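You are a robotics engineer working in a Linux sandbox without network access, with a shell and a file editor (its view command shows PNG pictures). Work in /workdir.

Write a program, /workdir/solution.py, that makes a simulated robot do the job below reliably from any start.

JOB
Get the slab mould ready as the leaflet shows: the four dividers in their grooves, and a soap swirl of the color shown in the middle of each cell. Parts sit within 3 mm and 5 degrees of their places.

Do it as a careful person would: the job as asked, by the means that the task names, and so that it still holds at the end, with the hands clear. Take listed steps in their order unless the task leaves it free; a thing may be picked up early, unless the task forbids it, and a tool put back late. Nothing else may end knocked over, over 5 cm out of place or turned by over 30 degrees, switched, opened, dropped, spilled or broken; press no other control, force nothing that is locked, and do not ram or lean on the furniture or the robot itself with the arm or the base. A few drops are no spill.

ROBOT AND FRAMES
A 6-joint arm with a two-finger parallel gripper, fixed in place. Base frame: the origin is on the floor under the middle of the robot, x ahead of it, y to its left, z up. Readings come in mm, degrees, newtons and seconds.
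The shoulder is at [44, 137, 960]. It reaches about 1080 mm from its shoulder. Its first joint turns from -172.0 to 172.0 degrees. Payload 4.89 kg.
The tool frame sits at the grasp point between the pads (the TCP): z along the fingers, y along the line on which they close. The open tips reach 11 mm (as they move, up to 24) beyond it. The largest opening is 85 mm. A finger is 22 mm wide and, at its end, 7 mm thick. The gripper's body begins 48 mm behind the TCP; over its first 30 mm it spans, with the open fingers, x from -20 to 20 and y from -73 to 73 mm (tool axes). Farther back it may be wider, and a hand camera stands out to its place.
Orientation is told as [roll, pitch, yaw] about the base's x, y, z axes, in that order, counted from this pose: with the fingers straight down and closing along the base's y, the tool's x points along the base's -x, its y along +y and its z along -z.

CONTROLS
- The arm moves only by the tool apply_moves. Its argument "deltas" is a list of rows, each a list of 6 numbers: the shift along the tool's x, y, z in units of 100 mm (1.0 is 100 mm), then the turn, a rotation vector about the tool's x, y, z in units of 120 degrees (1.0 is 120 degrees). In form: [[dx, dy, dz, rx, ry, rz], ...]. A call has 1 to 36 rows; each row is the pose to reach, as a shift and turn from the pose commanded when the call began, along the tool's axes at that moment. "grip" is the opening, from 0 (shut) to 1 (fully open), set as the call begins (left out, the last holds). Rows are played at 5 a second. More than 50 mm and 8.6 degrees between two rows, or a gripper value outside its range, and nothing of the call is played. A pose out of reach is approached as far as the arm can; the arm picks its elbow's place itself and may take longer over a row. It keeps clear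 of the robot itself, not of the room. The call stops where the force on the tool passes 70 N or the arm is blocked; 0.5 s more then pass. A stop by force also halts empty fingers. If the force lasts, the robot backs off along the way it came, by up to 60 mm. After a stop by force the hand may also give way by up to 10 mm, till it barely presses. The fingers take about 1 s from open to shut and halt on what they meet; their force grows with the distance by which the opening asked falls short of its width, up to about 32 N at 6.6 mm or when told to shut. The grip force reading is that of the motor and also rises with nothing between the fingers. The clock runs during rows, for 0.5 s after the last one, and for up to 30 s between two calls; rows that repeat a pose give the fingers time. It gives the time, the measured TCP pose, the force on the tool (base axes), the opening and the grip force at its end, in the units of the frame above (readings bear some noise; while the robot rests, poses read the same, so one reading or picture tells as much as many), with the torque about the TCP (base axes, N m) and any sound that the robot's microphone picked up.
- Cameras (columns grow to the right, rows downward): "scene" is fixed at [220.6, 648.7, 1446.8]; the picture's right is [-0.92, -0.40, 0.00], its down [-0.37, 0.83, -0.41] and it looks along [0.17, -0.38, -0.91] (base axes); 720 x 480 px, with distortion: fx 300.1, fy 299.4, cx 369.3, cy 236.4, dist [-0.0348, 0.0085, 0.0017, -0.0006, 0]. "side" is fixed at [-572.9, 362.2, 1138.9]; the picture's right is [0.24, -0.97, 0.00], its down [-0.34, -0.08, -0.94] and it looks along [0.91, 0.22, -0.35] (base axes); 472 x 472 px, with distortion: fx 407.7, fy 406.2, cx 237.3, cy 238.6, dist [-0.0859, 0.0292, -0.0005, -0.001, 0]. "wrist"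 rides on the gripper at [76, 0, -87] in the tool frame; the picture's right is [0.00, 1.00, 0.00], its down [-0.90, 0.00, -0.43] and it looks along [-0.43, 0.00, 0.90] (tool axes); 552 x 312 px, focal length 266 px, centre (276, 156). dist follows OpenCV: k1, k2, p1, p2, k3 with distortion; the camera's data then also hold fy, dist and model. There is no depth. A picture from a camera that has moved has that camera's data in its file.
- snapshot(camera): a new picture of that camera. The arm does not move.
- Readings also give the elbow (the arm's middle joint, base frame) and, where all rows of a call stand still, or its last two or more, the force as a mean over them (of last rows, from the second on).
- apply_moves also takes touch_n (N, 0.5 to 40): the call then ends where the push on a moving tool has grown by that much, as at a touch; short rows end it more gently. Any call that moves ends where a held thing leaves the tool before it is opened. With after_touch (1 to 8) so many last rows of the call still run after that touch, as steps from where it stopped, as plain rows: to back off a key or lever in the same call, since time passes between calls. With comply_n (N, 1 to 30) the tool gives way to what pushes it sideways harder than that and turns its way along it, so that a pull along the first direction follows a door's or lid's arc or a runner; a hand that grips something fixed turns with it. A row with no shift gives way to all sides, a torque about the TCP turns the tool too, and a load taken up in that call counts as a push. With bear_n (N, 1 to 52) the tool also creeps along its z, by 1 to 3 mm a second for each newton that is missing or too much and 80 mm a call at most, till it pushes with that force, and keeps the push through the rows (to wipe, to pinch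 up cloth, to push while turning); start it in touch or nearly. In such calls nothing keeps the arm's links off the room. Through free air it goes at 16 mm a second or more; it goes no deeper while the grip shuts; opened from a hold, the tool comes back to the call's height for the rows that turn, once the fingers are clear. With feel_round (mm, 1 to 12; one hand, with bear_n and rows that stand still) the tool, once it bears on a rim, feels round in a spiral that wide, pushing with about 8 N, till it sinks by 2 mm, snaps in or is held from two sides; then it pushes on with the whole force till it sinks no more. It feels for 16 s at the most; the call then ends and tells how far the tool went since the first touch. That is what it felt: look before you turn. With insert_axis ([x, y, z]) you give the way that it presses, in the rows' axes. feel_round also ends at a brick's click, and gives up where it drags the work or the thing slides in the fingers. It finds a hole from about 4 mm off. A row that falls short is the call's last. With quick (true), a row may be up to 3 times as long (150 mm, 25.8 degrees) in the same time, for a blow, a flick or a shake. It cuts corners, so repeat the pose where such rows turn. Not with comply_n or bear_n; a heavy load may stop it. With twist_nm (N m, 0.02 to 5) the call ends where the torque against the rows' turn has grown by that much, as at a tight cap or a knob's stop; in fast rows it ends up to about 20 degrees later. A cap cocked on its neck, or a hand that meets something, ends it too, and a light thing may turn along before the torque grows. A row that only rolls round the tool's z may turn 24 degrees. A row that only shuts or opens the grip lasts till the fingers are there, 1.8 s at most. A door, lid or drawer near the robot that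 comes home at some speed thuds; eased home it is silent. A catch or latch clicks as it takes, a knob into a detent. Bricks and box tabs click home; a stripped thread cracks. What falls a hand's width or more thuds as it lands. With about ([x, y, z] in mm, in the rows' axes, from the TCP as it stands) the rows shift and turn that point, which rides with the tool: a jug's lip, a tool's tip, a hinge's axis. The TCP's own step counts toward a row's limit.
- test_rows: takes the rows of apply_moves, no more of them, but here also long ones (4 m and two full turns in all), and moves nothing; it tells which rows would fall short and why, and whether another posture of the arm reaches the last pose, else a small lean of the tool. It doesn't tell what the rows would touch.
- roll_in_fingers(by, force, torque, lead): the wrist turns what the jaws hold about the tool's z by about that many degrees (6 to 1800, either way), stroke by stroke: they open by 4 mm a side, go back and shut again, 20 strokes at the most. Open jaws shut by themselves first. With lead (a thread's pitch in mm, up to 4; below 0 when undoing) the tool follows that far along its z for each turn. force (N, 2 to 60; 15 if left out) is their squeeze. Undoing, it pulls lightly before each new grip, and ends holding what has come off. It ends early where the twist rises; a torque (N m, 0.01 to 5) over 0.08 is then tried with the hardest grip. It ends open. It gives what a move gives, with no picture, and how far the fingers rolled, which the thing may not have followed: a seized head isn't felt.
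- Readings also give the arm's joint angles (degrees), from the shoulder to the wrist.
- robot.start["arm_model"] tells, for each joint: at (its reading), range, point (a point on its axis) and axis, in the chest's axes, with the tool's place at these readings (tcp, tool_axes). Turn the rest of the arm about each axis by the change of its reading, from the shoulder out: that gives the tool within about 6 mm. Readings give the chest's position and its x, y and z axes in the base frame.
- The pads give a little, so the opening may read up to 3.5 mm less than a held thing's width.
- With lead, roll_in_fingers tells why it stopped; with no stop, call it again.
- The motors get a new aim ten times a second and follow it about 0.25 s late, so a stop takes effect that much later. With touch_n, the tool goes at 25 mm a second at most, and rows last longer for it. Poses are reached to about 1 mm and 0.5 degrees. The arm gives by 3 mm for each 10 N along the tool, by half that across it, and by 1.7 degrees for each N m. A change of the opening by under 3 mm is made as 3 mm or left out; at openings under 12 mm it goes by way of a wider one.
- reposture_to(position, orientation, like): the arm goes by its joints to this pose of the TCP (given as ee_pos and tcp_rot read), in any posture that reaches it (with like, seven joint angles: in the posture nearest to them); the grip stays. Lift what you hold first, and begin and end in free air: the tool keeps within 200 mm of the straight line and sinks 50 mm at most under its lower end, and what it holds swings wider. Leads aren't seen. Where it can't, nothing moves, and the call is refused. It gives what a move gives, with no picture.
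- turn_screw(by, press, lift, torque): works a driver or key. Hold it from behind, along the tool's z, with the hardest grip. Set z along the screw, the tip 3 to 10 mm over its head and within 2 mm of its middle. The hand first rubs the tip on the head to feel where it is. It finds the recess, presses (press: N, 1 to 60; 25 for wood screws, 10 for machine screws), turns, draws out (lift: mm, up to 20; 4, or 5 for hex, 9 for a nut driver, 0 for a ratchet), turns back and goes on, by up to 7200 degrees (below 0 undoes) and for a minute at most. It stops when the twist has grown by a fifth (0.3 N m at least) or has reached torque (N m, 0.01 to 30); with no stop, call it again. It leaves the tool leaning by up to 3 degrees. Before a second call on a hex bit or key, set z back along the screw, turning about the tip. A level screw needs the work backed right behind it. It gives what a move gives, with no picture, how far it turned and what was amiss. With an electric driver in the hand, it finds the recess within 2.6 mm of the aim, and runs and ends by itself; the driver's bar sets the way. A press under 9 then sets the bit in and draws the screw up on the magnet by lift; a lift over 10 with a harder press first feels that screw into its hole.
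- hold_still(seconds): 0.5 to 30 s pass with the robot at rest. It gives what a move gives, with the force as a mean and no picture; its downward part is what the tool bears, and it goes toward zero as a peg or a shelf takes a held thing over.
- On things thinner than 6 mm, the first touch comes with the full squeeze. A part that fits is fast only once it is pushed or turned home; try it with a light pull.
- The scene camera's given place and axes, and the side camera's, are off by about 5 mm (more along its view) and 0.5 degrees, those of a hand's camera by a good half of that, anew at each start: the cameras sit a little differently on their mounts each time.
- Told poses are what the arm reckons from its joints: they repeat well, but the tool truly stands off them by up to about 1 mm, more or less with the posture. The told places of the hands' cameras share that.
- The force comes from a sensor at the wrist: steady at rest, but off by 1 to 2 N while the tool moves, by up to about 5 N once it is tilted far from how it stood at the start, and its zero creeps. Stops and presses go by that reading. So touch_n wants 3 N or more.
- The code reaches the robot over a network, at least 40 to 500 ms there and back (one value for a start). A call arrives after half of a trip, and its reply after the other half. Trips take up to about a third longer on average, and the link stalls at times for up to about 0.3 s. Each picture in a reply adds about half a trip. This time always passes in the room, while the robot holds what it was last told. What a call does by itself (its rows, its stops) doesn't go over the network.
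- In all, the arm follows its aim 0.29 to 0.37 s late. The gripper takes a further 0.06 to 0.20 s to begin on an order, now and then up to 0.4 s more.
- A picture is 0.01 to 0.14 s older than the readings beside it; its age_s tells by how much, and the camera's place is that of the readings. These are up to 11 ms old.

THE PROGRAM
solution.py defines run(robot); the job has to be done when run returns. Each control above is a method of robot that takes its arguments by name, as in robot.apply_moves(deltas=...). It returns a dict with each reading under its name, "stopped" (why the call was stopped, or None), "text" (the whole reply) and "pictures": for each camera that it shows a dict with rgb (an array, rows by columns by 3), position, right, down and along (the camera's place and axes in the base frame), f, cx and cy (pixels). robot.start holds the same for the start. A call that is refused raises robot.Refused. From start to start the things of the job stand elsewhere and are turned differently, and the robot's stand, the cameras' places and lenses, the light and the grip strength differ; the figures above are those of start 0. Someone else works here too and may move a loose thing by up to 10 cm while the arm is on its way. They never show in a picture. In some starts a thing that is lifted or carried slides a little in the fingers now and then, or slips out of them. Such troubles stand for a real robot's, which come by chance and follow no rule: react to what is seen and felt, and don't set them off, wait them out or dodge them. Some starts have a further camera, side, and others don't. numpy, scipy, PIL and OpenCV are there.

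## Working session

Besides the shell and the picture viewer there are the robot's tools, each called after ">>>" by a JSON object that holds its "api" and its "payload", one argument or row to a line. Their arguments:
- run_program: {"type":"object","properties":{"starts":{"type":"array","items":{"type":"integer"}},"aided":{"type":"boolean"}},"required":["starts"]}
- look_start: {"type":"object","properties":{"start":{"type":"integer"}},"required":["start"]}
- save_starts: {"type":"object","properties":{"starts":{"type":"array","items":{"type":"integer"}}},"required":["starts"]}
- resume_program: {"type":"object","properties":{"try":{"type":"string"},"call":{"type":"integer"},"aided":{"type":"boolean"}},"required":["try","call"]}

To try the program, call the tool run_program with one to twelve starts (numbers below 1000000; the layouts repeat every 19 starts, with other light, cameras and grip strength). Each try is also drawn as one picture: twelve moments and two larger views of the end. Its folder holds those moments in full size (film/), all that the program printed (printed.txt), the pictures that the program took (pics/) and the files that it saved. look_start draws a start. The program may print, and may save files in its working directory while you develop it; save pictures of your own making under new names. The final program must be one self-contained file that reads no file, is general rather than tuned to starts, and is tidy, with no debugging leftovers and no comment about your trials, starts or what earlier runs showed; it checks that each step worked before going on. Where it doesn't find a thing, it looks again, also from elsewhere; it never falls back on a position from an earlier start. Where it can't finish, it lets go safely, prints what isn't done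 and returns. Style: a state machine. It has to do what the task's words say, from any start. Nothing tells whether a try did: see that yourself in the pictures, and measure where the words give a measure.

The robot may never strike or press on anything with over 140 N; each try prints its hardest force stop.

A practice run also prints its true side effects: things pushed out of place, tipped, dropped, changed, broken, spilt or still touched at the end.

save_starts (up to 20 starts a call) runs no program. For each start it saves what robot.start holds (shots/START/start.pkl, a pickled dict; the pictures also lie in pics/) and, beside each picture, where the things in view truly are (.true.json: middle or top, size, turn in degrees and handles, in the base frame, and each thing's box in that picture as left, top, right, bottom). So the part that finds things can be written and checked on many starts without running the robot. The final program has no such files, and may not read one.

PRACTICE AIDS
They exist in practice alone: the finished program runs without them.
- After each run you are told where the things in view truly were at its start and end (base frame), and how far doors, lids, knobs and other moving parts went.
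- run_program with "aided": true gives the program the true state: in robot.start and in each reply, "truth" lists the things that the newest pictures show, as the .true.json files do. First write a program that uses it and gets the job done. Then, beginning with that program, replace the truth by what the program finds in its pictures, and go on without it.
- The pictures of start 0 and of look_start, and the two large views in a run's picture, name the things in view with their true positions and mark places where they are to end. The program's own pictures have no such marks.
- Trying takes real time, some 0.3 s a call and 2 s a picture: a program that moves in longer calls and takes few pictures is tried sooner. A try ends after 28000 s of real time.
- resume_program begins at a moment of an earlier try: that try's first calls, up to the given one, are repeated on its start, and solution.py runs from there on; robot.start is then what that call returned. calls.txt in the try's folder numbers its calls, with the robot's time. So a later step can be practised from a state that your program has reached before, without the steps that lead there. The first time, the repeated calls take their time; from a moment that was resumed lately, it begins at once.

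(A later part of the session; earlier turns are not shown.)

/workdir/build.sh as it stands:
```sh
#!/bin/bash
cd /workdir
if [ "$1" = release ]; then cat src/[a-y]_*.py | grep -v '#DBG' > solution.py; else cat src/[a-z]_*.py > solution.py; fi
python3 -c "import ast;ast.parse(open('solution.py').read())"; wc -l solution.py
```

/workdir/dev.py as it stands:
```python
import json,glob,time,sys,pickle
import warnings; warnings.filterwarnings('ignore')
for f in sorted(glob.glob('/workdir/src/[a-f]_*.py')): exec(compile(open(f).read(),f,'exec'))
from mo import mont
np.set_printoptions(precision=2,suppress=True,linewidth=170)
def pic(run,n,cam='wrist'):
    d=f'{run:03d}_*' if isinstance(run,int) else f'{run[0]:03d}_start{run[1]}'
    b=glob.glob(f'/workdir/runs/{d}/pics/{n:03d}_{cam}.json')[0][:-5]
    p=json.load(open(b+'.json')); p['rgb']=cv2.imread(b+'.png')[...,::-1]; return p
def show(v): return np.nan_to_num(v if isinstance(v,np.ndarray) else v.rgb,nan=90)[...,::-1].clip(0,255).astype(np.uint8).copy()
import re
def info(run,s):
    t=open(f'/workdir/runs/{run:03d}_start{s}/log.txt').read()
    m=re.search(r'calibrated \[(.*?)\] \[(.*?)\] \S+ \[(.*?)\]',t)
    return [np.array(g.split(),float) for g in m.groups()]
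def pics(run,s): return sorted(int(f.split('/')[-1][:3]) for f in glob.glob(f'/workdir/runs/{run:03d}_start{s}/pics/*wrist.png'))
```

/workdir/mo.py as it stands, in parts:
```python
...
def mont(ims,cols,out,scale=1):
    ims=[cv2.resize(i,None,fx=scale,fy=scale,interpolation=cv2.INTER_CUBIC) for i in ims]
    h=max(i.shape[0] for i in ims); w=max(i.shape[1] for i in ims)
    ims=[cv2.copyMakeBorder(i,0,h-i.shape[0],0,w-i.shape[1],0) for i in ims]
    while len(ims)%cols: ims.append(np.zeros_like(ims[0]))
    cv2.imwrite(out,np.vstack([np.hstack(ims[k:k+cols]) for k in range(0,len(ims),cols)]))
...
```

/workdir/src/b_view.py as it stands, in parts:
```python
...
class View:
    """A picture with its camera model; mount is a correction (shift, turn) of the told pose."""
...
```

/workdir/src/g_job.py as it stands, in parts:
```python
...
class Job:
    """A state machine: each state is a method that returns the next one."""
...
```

View /workdir/runs/020_start20/film.png

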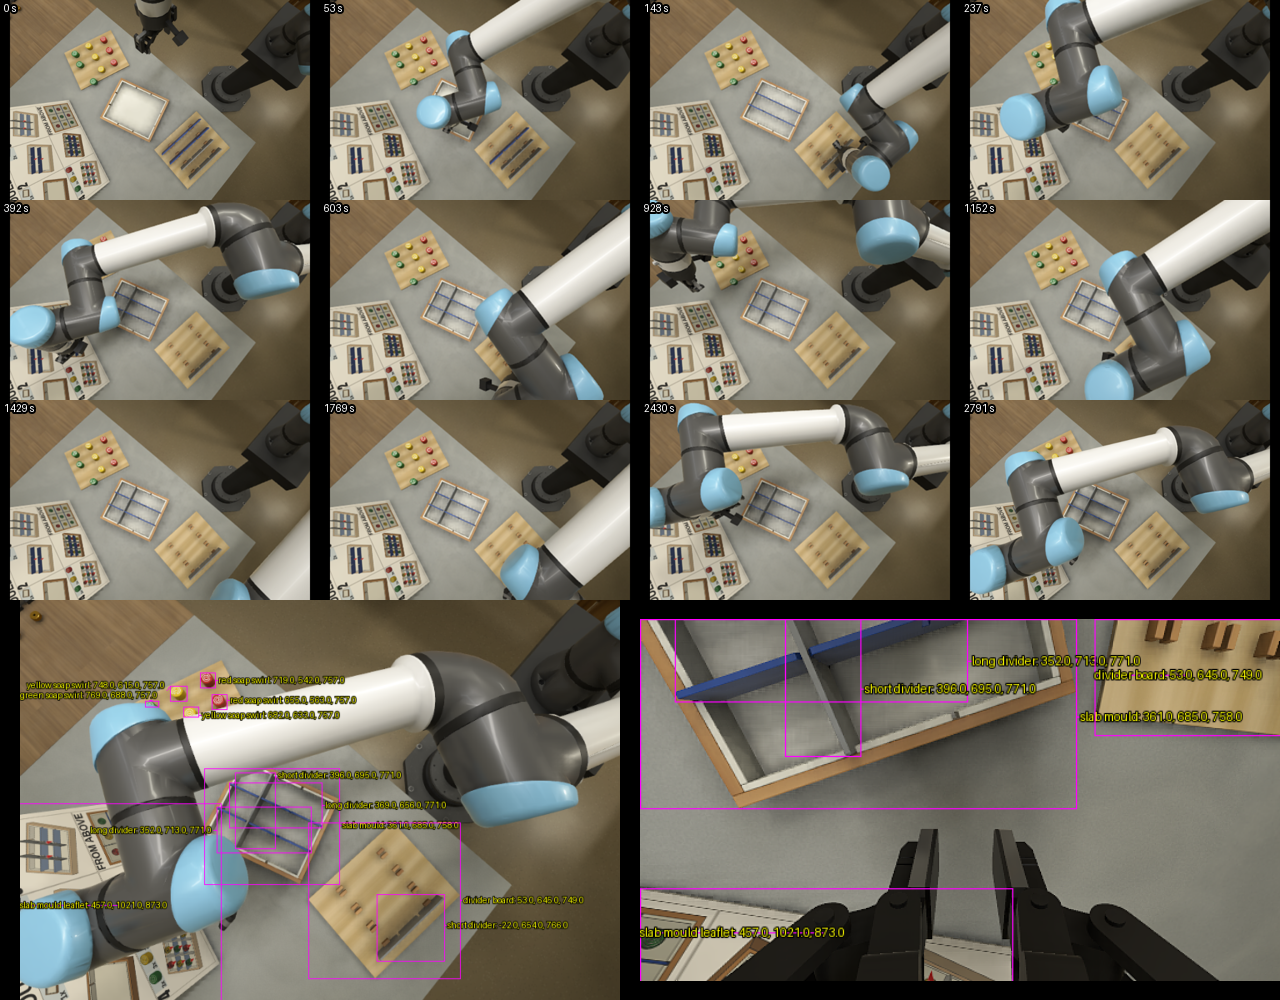

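View /workdir/runs/021_start20/pics/000_scene.png

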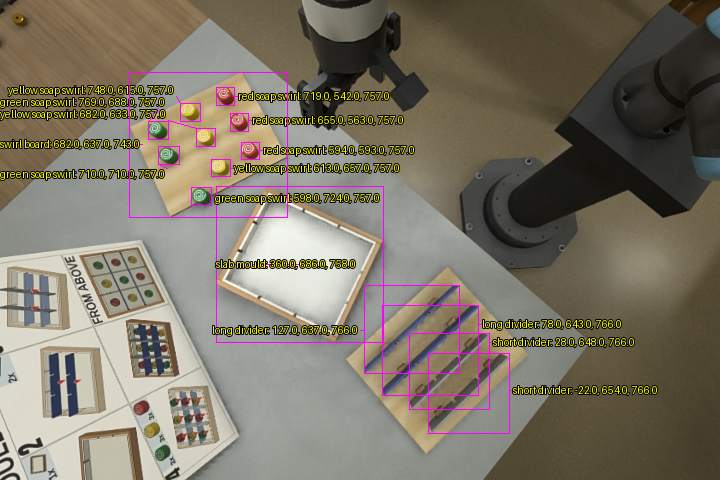

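```bash
cd /workdir && ls runs/021_start20/pics; grep -n snapshot runs/020_start20/calls.txt | sed -n 24,45p | tr '\n' ';'; ls runs/020_start20/pics | grep png | sed -n 26,48p | tr '\n' ' '; ls; cat mo.py
```

```text
000_scene.json
000_scene.png
000_side.json
000_side.png
000_wrist.json
000_wrist.png
67:67 131.1 s snapshot;69:69 134.9 s snapshot;71:71 137.3 s snapshot;74:74 143.8 s snapshot;79:79 154.3 s snapshot;82:82 158.9 s snapshot;84:84 161.1 s snapshot;86:86 163.4 s snapshot;88:88 165.7 s snapshot;95:95 184.5 s snapshot;97:97 188.1 s snapshot;99:99 190.5 s snapshot;102:102 197.0 s snapshot;107:107 207.5 s snapshot;110:110 215.3 s snapshot;112:112 220.1 s snapshot;114:114 224.9 s snapshot;116:116 229.7 s snapshot;118:118 237.3 s snapshot;120:120 242.0 s snapshot;122:122 246.8 s snapshot;124:124 251.6 s snapshot;077_wrist.png 085_wrist.png 088_wrist.png 090_wrist.png 094_wrist.png 1001_wrist.png 1003_wrist.png 1005_wrist.png 1007_wrist.png 1009_wrist.png 100_wrist.png 1011_wrist.png 1013_wrist.png 1015_wrist.png 1017_wrist.png 1019_wrist.png 1021_wrist.png 1023_wrist.png 1029_wrist.png 1032_wrist.png 1034_wrist.png 1036_wrist.png 1038_wrist.png base.py
build.sh
col.py
dev.py
ed.py
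exp1.py
fit1.py
fit2.py
meas.py
mo.py
mont.py
mont2.py
pics
runs
shots
sl.sh
solution.py
src
start0
sw1.py
t1.py
t2.py
t3.py
t_coarse.py
t_coarse2.py
t_m.py
t_m2.py
t_ov.py
t_seat.py
t_stray.py
t_sw.py
tr.py
v
x_drop.py
x_prof.py
x_sw.py
import sys,cv2,numpy as np
def mont(ims,cols,out,scale=1):
    ims=[cv2.resize(i,None,fx=scale,fy=scale,interpolation=cv2.INTER_CUBIC) for i in ims]
    h=max(i.shape[0] for i in ims); w=max(i.shape[1] for i in ims)
    ims=[cv2.copyMakeBorder(i,0,h-i.shape[0],0,w-i.shape[1],0) for i in ims]
    while len(ims)%cols: ims.append(np.zeros_like(ims[0]))
    cv2.imwrite(out,np.vstack([np.hstack(ims[k:k+cols]) for k in range(0,len(ims),cols)]))
if __name__=='__main__':
    out,cols,scale=sys.argv[1],int(sys.argv[2]),float(sys.argv[3])
    ims=[]; import os; os.path.exists(out) and os.remove(out)
    for f in sys.argv[4:]:
        im=cv2.imread(f); cv2.putText(im,f.split('/')[-1][:-4],(3,12),0,.4,(255,0,255),1); ims.append(im)
    mont(ims,cols,out,scale)
```

```bash
cd /workdir && ls v | head -80 | tr '\n' ' '; python3 - <<'EOF'
from dev import *
ims=[show(View(pic((20,20),n))) for n in (110,112,114,116)]
mont(ims,2,'v/a.png',1.15)
EOF
```

```text
a.png b.png leaf.png scenes0.png scenes1.png scenes2.png scenes3.png scenes4.png sides0.png sides1.png Traceback (most recent call last):
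  File "<stdin>", line 2, in <module>
  File "/workdir/dev.py", line 8, in pic
    b=glob.glob(f'/workdir/runs/{d}/pics/{n:03d}_{cam}.json')[0][:-5]
      ~~~~~~~~~~~~~~~~~~~~~~~~~~~~~~~~~~~~~~~~~~~~~~~~~~~~~~~^^^
IndexError: list index out of range
```

View /workdir/v/a.png

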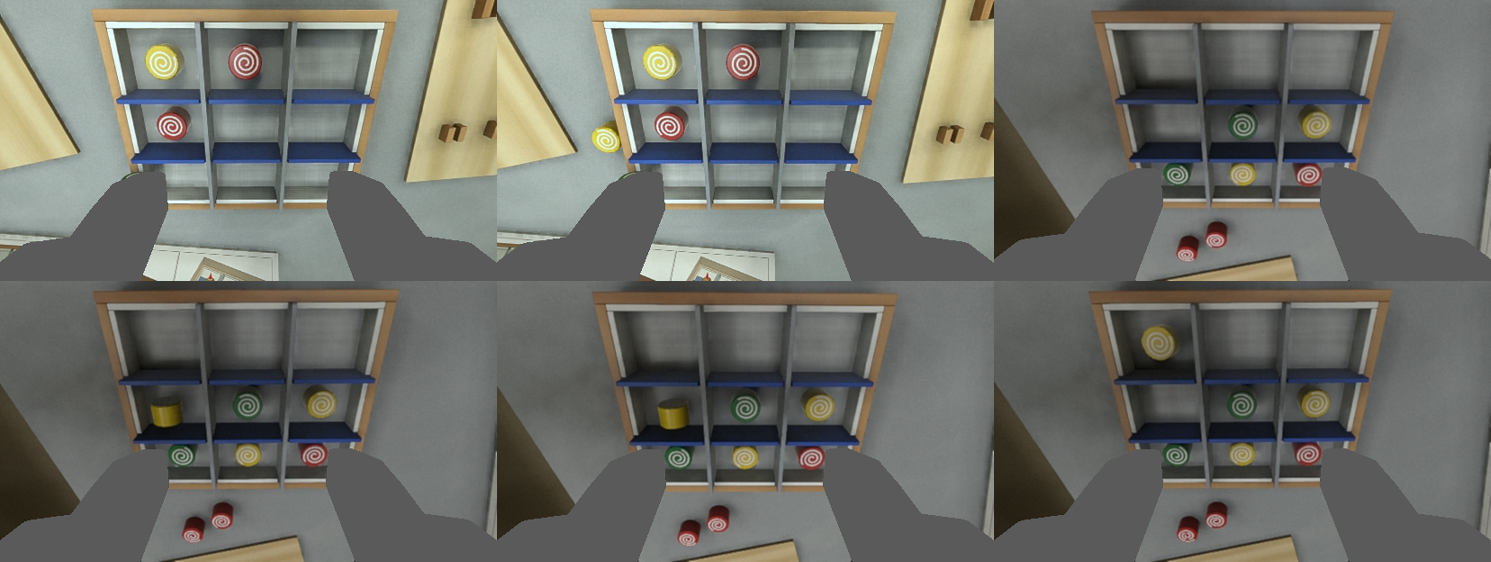

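View /workdir/v/leaf.png

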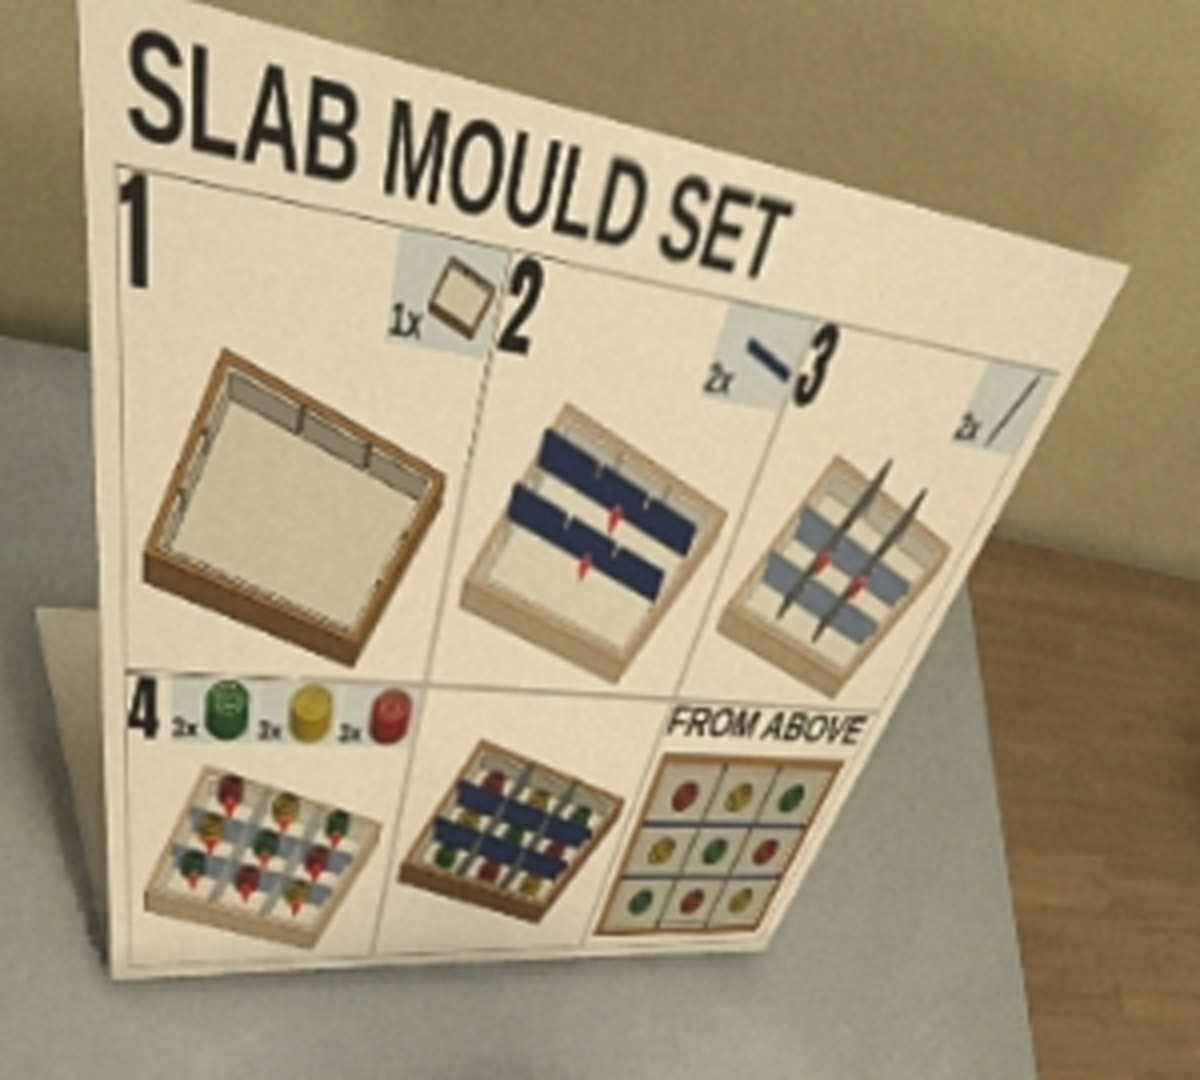

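```bash
cd /workdir && python3 - <<'EOF'
from dev import *
P=[int(f.split('/')[-1].split('_')[0]) for f in glob.glob('runs/020_start20/pics/*wrist.png')]; P.sort()
print(P[25:50])
Q=[n for n in P if n>=110][:6]
mont([show(View(pic((20,20),n))) for n in Q],3,'v/a.png',0.9)
EOF
```

```text
[88, 90, 94, 100, 103, 105, 108, 110, 119, 121, 123, 127, 133, 136, 139, 141, 143, 146, 148, 150, 153, 155, 157, 160, 162]
```

View /workdir/v/a.png

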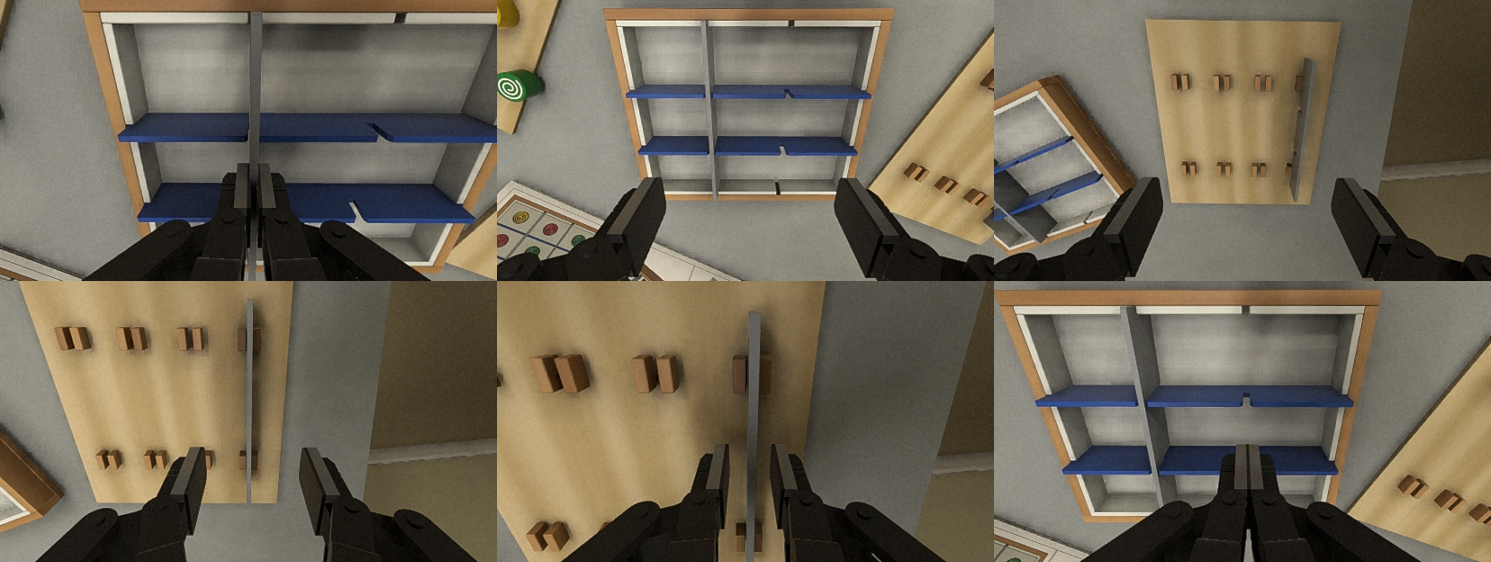

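```bash
cd /workdir && ./build.sh && cat >> solution.py <<'EOF'

class T(Job):
    def count(self,task,limit):
        return Job.count(self,task,4 if task=='picking up a divider' else limit)
    def choose_swirl(self): return None
def run(robot):
    np.set_printoptions(precision=1,suppress=True,linewidth=170)
    T(robot).run()
EOF
cat src/d_stray.py; sed -n '/    def take_divider/,/    def holds/p' src/g_job.py
```

```text
1950 solution.py


# ---------------------------------------------------------------- a divider that has fallen

# Its axes run along its length, through its thickness and up to its top edge.
Plate = namedtuple("Plate", "centre axes")
NOTCH = {"long": (PITCH[0] / 2, 1.0), "short": (PITCH[1] / 2, -1.0)}     # station, and which edge


class LineMap:
    """The straight edges of a view, and for each direction how near a pixel is to one."""

    def __init__(self, view):
        self.view = view
        shown = np.isfinite(view.rgb[..., 0])
        image = np.nan_to_num(130.0 * np.log(view.rgb / 45.0 + 1.0)).clip(0, 255).astype(np.uint8)
        detector = cv2.createLineSegmentDetector(cv2.LSD_REFINE_STD, 0.7, 0.7, 0.7)
        lines = np.concatenate([detector.detect(image[..., k].copy())[0] for k in (0, 2)])
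        lines = lines.reshape(-1, 2, 2)
        col, row = lines.mean(1).astype(int).T
        self.shown = cv2.erode(shown.astype(np.uint8), disc(3), borderValue=0) > 0
        lines = lines[self.shown[row.clip(0, shown.shape[0] - 1), col.clip(0, shown.shape[1] - 1)]]
        way = lines[:, 1] - lines[:, 0]
        angles, lengths = np.degrees(np.arctan2(way[:, 1], way[:, 0])), np.hypot(*way.T)
        self.near = np.zeros((18, *shown.shape), np.float32)
        for k in range(18):
            blank = np.ones(shown.shape, np.uint8)
            fitting = (np.abs(wrap(angles - 10 * k, 180)) < 6 + 100 / lengths) & (lengths > 5)
            cv2.polylines(blank, list(np.round(lines[fitting]).astype(np.int32)), False, 0)
            self.near[k] = np.exp(-cv2.distanceTransform(blank, cv2.DIST_L2, 3).clip(0, 9) ** 2 / 8)
        ends = (lines[lengths > 28] - view.middle) / view.focal
        self.rays = unit(np.concatenate([ends, np.ones((len(ends), 2, 1))], 2) @ view.axes.T)
        smooth = cv2.blur(view.rgb, (3, 3))
        warmth, shade = tints(smooth)[0], smooth[..., 1]
        grey = np.abs(warmth) < 0.2
        self.paint = {"long": warmth < -0.25, "short": grey & (shade < 1.2 * np.median(shade[grey]))}

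    def cells(self, points):
        """Row and column of each point, and whether the picture shows it."""
        col, row = np.moveaxis(np.round(self.view.project(points)).astype(int), -1, 0)
        row, col = row.clip(0, self.shown.shape[0] - 1), col.clip(0, self.shown.shape[1] - 1)
        return row, col, self.shown[row, col]

    def support(self, points, tangents):
        """How well edges through points are borne out, and whether the picture shows them."""
        row, col, shown = self.cells(points)
        way = self.view.project(points + tangents) - self.view.project(points)
        k = np.round(np.degrees(np.arctan2(way[..., 1], way[..., 0])) / 10).astype(int) % 18
        return self.near[k, row, col] * shown, shown

    def painted(self, points, kind):
        row, col, shown = self.cells(points)
        return shown & self.paint[kind][row, col], shown


def share(pairs):
    """The mean over all views and the last axis of (value, shown) pairs, where shown."""
    values, shown = (sum(field.sum(-1) for field in fields) for fields in zip(*pairs))
    return values / (shown + 0.05 * len(pairs) * pairs[0][0].shape[-1])


def lines_in_space(maps):
    """Middles and directions of the nearly level edges low over the table that the views agree on."""
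    middles, ways = [], []
    for a, b in combinations(maps, 2):
        planes = [unit(np.cross(m.rays[:, 0], m.rays[:, 1])) for m in (a, b)]
        way = np.cross(planes[0][:, None], planes[1][None])
        sharp, way = np.linalg.norm(way, axis=2) > 0.15, unit(way + 1e-12)
        offset = b.view.origin - a.view.origin
        ends_a = a.view.origin + a.rays[:, None] * (
            (planes[1] @ offset)[:, None] / np.einsum("ikc,jc->ijk", a.rays, planes[1]))[..., None]
        ends_b = b.view.origin - b.rays[None] * (
            (planes[0] @ offset)[:, None, None] / np.einsum("jkc,ic->ijk", b.rays, planes[0]))[..., None]
        ends = np.concatenate([ends_a, ends_b], 2)
        spans = np.sort((ends * way[:, :, None]).sum(3).reshape(*sharp.shape, 2, 2))
        good = (sharp & (spans[..., 1].min(2) - spans[..., 0].max(2) > 20) & (np.abs(way[..., 2]) < 0.5)
                & (np.abs(ends[..., 2] - TABLE - 48) < 54).all(2) & (np.ptp(spans, axis=(2, 3)) < 240))
        middles.append(ends[good].mean(1))
        ways.append(way[good])
    return np.concatenate(middles), np.concatenate(ways)


def plate_outline(kind):
    """Points and outward normals of a divider's long edges, its ends and its notches."""
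    half, (station, side) = LENGTH[kind] / 2, NOTCH[kind]
    return [np.array(part).transpose(1, 0, 2) for part in (
        [((t, 0, s * TALL / 2), (0, 0, s)) for s in (-1, 1) for t in np.linspace(6 - half, half - 6, 14)],
        [((s * half, 0, t), (s, 0, 0)) for s in (-1, 1) for t in (-14, -5, 5, 14)],
        [((s * station, 0, side * t), (s, 0, 0)) for s in (-1, 1) for t in (5, 10, 15)])]


def silhouette(points, normals, eye):
    """Moves points of the outline to the face of the divider that bounds it as seen from eye."""
    rays = points - eye
    return points - np.sign(rays[..., 1] * (rays * normals).sum(-1))[..., None] * (0, THICK / 2, 0)


def plate_scores(maps, kind, centres, axes):
    """How well each of many poses fits the views: outline, notches, and a plain face within."""
    def posed(vectors):
        return np.einsum("nij,kj->nki", axes, vectors)

    def facing(pairs):
        return share([(value * weight, shown * weight) for (value, shown), weight in zip(pairs, weights)])

    weights = [np.clip(4 * np.abs((unit(centres - m.view.origin) * axes[:, :, 1]).sum(1, keepdims=True))
                       - 0.4, 0.02, 1) for m in maps]
    eyes = [np.einsum("ni,nij->nj", m.view.origin - centres, axes) for m in maps]
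    edges, ends, notches = (
        [m.support(centres[:, None] + np.einsum("nij,nkj->nki", axes, silhouette(points, normals, eye[:, None])),
                   posed(np.cross(normals, (0, 1, 0)))) for m, eye in zip(maps, eyes)]
        for points, normals in plate_outline(kind))
    face = centres[:, None] + posed([(t * LENGTH[kind], 0, z) for z in (-9, 0, 9)
                                     for t in (-0.45, -0.3, -0.08, 0.08, 0.3, 0.45)])
    paint = facing([m.painted(face, kind) for m in maps])
    lined = facing([m.support(face, axes[:, None, :, 0]) for m in maps])
    return (0.45 * share(edges) + 0.3 * facing(ends) + 0.25 * facing(notches)) * paint ** 1.5 * (1 - 0.3 * lined)


def plates_along(maps, kind, middle, way):
    """The best poses, top up and top down, with a long edge on the given line."""
    shifts = np.arange(-84.0, 85.0, 4.0)
    side = unit(np.cross(UP, way))
    ups = np.array([turn(way * roll) @ side for roll in range(0, 360, 8)])
    points = middle + np.arange(-110.0, 111.0, 10.0)[:, None] * way + TALL * ups[:, None]
    other = share([m.support(points, way) for m in maps])
    other *= share([m.painted(points - TALL / 2 * ups[:, None], kind) for m in maps])
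    other *= middle[2] + TALL * ups[:, 2] > TABLE - 4
    poses = [(middle + shift * way + TALL / 2 * up, np.c_[way, np.cross(sign * up, way), sign * up])
             for up in ups[np.argsort(-other)[:4]] for sign in (-1, 1) for shift in shifts]
    scores = plate_scores(maps, kind, *map(np.array, zip(*poses)))
    return scores.max(), Plate(*poses[scores.argmax()])


def refine_plate(views, kind, plate):
    """Fits a divider's pose to its outline in all views."""
    points, normals = np.concatenate(plate_outline(kind)[:2], 1)

    def moved(x):
        return Plate(plate.centre + x[:3], turn(x[3:]) @ plate.axes)

    def misfits(x):
        centre, axes = moved(x)
        return np.concatenate([((e.seen - view.project(centre + e.points @ axes.T)) * e.normals).sum(1)
                               for view, e in zip(views, outlines)] + [0.2 * x])

    for reach in (4, 2):
        outlines = []
        for view in views:
            outer = silhouette(points, normals, (view.origin - plate.centre) @ plate.axes)
            steps, profiles, uv, across = edge_profiles(
                view, plate.centre + outer @ plate.axes.T, np.cross(normals, (0, 1, 0)) @ plate.axes.T,
                normals @ plate.axes.T, reach)
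            offset, height = peaks(steps, np.linalg.norm(slope(profiles), axis=2))
            good = height > 4.0
            outlines.append(Edges(outer[good], (uv + offset[:, None] * across)[good], across[good]))
        plate = moved(least_squares(misfits, np.zeros(6), loss="cauchy", f_scale=reach / 4).x)
    return plate


def find_plates(views, kind):
    """Dividers of a kind that several views show, in any pose: (score, plate), best first."""
    maps = [LineMap(view) for view in views]
    middles, ways = lines_in_space(maps)
    points = middles[:, None] + np.arange(-60.0, 61.0, 8.0)[:, None] * ways[:, None]
    scores = share([m.support(points, ways[:, None]) for m in maps])
    tried, found = [], []
    for k in np.argsort(-scores):
        if scores[k] > 0.35 and len(tried) < 150 and not any(
                np.abs(ways[k] @ way) > 0.9993 and gap(middles[k], middle) < 50
                and np.linalg.norm(np.cross(middles[k] - middle, way)) < 2.5 for middle, way in tried):
            tried.append((middles[k], ways[k]))
    for _, plate in sorted((plates_along(maps, kind, *line) for line in tried), key=lambda f: -f[0])[:14]:
        plate = refine_plate(views, kind, plate)
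        both = np.array([plate.axes, plate.axes * [1, -1, -1]])
        scores = plate_scores(maps, kind, np.array([plate.centre] * 2), both)
        found.append((float(scores.max()), Plate(plate.centre, both[scores.argmax()])))
    found.sort(key=lambda f: -f[0])
    return [(score, plate) for k, (score, plate) in enumerate(found)
            if all(np.linalg.norm(plate.centre - other.centre) > 10 for _, other in found[:k])]
    def take_divider(self, pose):
        """With the open fingers astride a standing divider, finds its end and shuts them on it."""
        kind, arm = self.slot.kind, self.arm
        for _ in range(3):
            exact = fit_divider(self.look(), kind, pose)
            log('  astride',pose.round(2),exact if exact is None else exact.round(2))  #DBG
            if exact is not None:
                arm.go((self.divider_grip(kind, exact), tool_axes(exact[3])), step=5.0, touch_n=5.0)
                arm.set_grip(0.0)
                place, axes = self.taken_at = arm.measured()
                self.held = Plate((exact[:3] - TALL / 2 * UP - place) @ axes * [1, 0, 1], FINGERS_DOWN)
                return self.holds(THICK)
            arm.shift(10.0 * arm.axes[:, 0], step=5.0, touch_n=5.0)
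        return False

    @property
    def held_top(self):
        return self.held.centre + TALL / 2 * self.held.axes[:, 2]

    def holds(self, width):
```

>>> {"api": "run_program", "payload": {
  "starts": [20],
  "aided": true
}}

```text
start 20: the program ran to its end; ended at 575 s after 210 calls; force stops 0; side effects: none; picture: runs/022_start20/film.png
truly, at the start (base frame, mm): slab mould middle [360.0, 686.0, 758.0], turned -163.0 degrees; long divider middle [78.0, 643.0, 766.0], turned 84.0 degrees; short divider middle [-22.0, 654.0, 766.0], turned 84.0 degrees; long divider middle [127.0, 637.0, 766.0], turned 84.0 degrees; short divider middle [28.0, 648.0, 766.0], turned 84.0 degrees; red soap swirl middle [594.0, 593.0, 757.0], turned -109.0 degrees; yellow soap swirl middle [613.0, 657.0, 757.0], turned -62.0 degrees; green soap swirl middle [598.0, 724.0, 757.0], turned 54.0 degrees; yellow soap swirl middle [682.0, 633.0, 757.0], turned 32.0 degrees; green soap swirl middle [710.0, 710.0, 757.0], turned 79.0 degrees; red soap swirl middle [655.0, 563.0, 757.0], turned 126.0 degrees; green soap swirl middle [769.0, 688.0, 757.0], turned 173.0 degrees; red soap swirl middle [719.0, 542.0, 757.0], turned -140.0 degrees; yellow soap swirl middle [748.0, 615.0, 757.0], turned -93.0 degrees; swirl board middle [682.0, 637.0, 743.0], turned -19.0 degrees
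truly, at the end (base frame, mm): slab mould middle [365.0, 691.0, 758.0], turned -162.0 degrees; long divider middle [374.0, 662.0, 771.0], turned 18.0 degrees; short divider middle [-21.0, 654.0, 766.0], turned 84.0 degrees; long divider middle [356.0, 720.0, 771.0], turned 18.0 degrees; short divider middle [385.0, 642.0, 753.0], turned 18.0 degrees; red soap swirl middle [594.0, 593.0, 757.0], turned -109.0 degrees; yellow soap swirl middle [613.0, 657.0, 757.0], turned -62.0 degrees; green soap swirl middle [598.0, 724.0, 757.0], turned 54.0 degrees; yellow soap swirl middle [682.0, 633.0, 757.0], turned 32.0 degrees; green soap swirl middle [710.0, 710.0, 757.0], turned 79.0 degrees; red soap swirl middle [655.0, 563.0, 757.0], turned 126.0 degrees; green soap swirl middle [769.0, 688.0, 757.0], turned 173.0 degrees; red soap swirl middle [719.0, 542.0, 757.0], turned -140.0 degrees; yellow soap swirl middle [748.0, 615.0, 757.0], turned -93.0 degrees; swirl board middle [682.0, 637.0, 743.0], turned -19.0 degrees; divider board middle [54.0, 645.0, 749.0], turned -6.0 degrees
Not finished, as picking up a divider failed 4 times. Still to be put in: 2 dividers, and swirls ['red', 'yellow', 'green', 'yellow', 'green', 'red', 'green', 'red', 'yellow'].
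```

```bash
cd /workdir && sed -n '/STATE fetch_divider 1[2-9][0-9]/,$p' runs/022_start20/log.txt | cut -c1-190 | head -70
```

```text
STATE fetch_divider 124.8
  divider [ 28.6 655.  786.   83.8] [ 28.7 646.7 786.   83.6]
  astride [ 28.7 646.7 786.   83.6] [ 28.8 646.8 786.   83.5]
STATE carry_divider 144.8
  travel stopped stopped in row 5: the held thing left the tool; the commanded pose is now the measured one [171.2 652.1 855.5] [400.3 682.1 862. ]
STATE recover 146.8
  LOST [171.2 652.1 855.5]
STATE seek_divider 150.2
  MOULD MOVED [360.9 684.6 776.8  16.8] [361.6 683.6 776.6  16.7]
  MOULD MOVED [360.9 684.6 776.8  16.8] [360.3 686.  779.1  16.8]
  plates 0  | 0.71 [101. 649. 756.] e=2.3 tilt 118/113 | 0.41 [-23. 652. 764.] e=3.1 tilt 1/0 | 0.29 [362. 609. 776.] x
  MOULD MOVED [360.9 684.6 776.8  16.8] [359.5 686.4 779.5  16.8]
  MOULD MOVED [360.9 684.6 776.8  16.8] [362.1 684.7 776.8  16.7]
  plates 1  | 0.66 [102. 650. 757.] e=2.5 tilt 119/113 | 0.42 [-26. 653. 760.] e=7.3 tilt 6/0
STATE pick_divider 191.9
  pick 37 [101.6 650.  767.9] [-0.2  0.   0.  83.5] (np.float64(53.04962949740667), np.float64(35.04962949740667), np.float64(33.19566971329108)) 0.0
  reached 1.3
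  shut 37.7
STATE lay_divider 216.9
  laid [-0.  -0.   2.4] 37.7 [-16.1  -4.9   0. ]
STATE seek_divider 232.6
  plates 2  | 0.62 [390. 593. 780.] e=1.3 tilt 85/90 | 0.29 [341. 776. 760.] x | 0.28 [345. 768. 770.] x
STATE scoop_divider 251.2
  scoop [395.1 574.9 803.4] [49.8 15.   0.  16.8]
  shut 0.0 [ 1.7 -0.1  2.4]
STATE seek_divider 278.6
  plates 3  | 0.56 [384. 625. 754.] e=2.1 tilt 90/90 | 0.48 [380. 636. 754.] e=10.5 tilt 98/90 | 0.41 [390. 623. 772.] x
  plates 4  | 0.40 [390. 620. 768.] x | 0.33 [383. 635. 758.] e=9.8 tilt 79/90 | 0.32 [400. 608. 758.] x
  plates 5  | 0.55 [384. 624. 754.] e=2.7 tilt 99/90 | 0.50 [388. 626. 764.] x | 0.40 [381. 637. 752.] e=11.3 tilt 99/90
  MOULD MOVED [360.9 684.6 776.8  16.8] [362.6 684.8 776.9  16.7]
  plates 6  | 0.42 [353. 631. 791.] x | 0.37 [366. 633. 791.] x | 0.36 [380. 634. 787.] x
  plates 7  | 0.48 [388. 625. 765.] x | 0.35 [326. 773. 756.] x | 0.30 [338. 774. 761.] x
STATE pick_divider 391.8
  pick 715 [317.3 605.6 774.5] [-0.2  0.6  0.  15.9] (np.float64(57.99974018360972), np.float64(39.99974018360972), np.float64(14.001705855638425)) 36.3
STATE drag_divider 391.8
  drag [384.4 624.7 755.9] [96.2 27.4  0. ] -1.8
STATE seek_divider 416.2
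  MOULD MOVED [360.9 684.6 776.8  16.8] [367.7 685.6 776.2  18.2]
  plates 8  | 0.51 [403. 627. 753.] e=3.6 tilt 97/90 | 0.44 [411. 624. 776.] x | 0.39 [328. 774. 757.] x
  MOULD MOVED [367.7 685.6 776.2  18.2] [368.7 685.5 777.7  18.3]
  plates 9  | 0.36 [600. 900. 765.] x | 0.31 [361. 656. 830.] x | 0.29 [355. 682. 767.] x
  plates 10  | 0.38 [409. 624. 770.] x | 0.37 [407. 625. 782.] x | 0.33 [394. 630. 773.] x
  plates 11  | 0.55 [404. 629. 753.] e=2.1 tilt 93/90 | 0.47 [408. 627. 772.] x | 0.42 [400. 641. 753.] e=10.8 tilt 99/90
  MOULD MOVED [367.7 685.6 776.2  18.2] [369.9 685.4 776.8  18.1]
  plates 12  | 0.42 [-22. 653. 766.] e=1.6 tilt 6/0 | 0.35 [388. 612. 771.] x | 0.26 [448. 616. 760.] x
  plates 13  | 0.47 [408. 627. 769.] x | 0.39 [400. 641. 752.] e=10.9 tilt 97/90 | 0.37 [375. 612. 777.] x
STATE pick_divider 549.9
  pick 736 [403.6 629.  772. ] [ 0.1 -0.2  0.  18. ] (np.float64(57.95661749105259), np.float64(39.95661749105259), np.float64(0.28488425309742604)) 38.1
STATE drag_divider 549.9
  drag [403.7 629.  755. ] [-35.6  18.1   0. ] -1.1
STATE seek_divider 570.5
```

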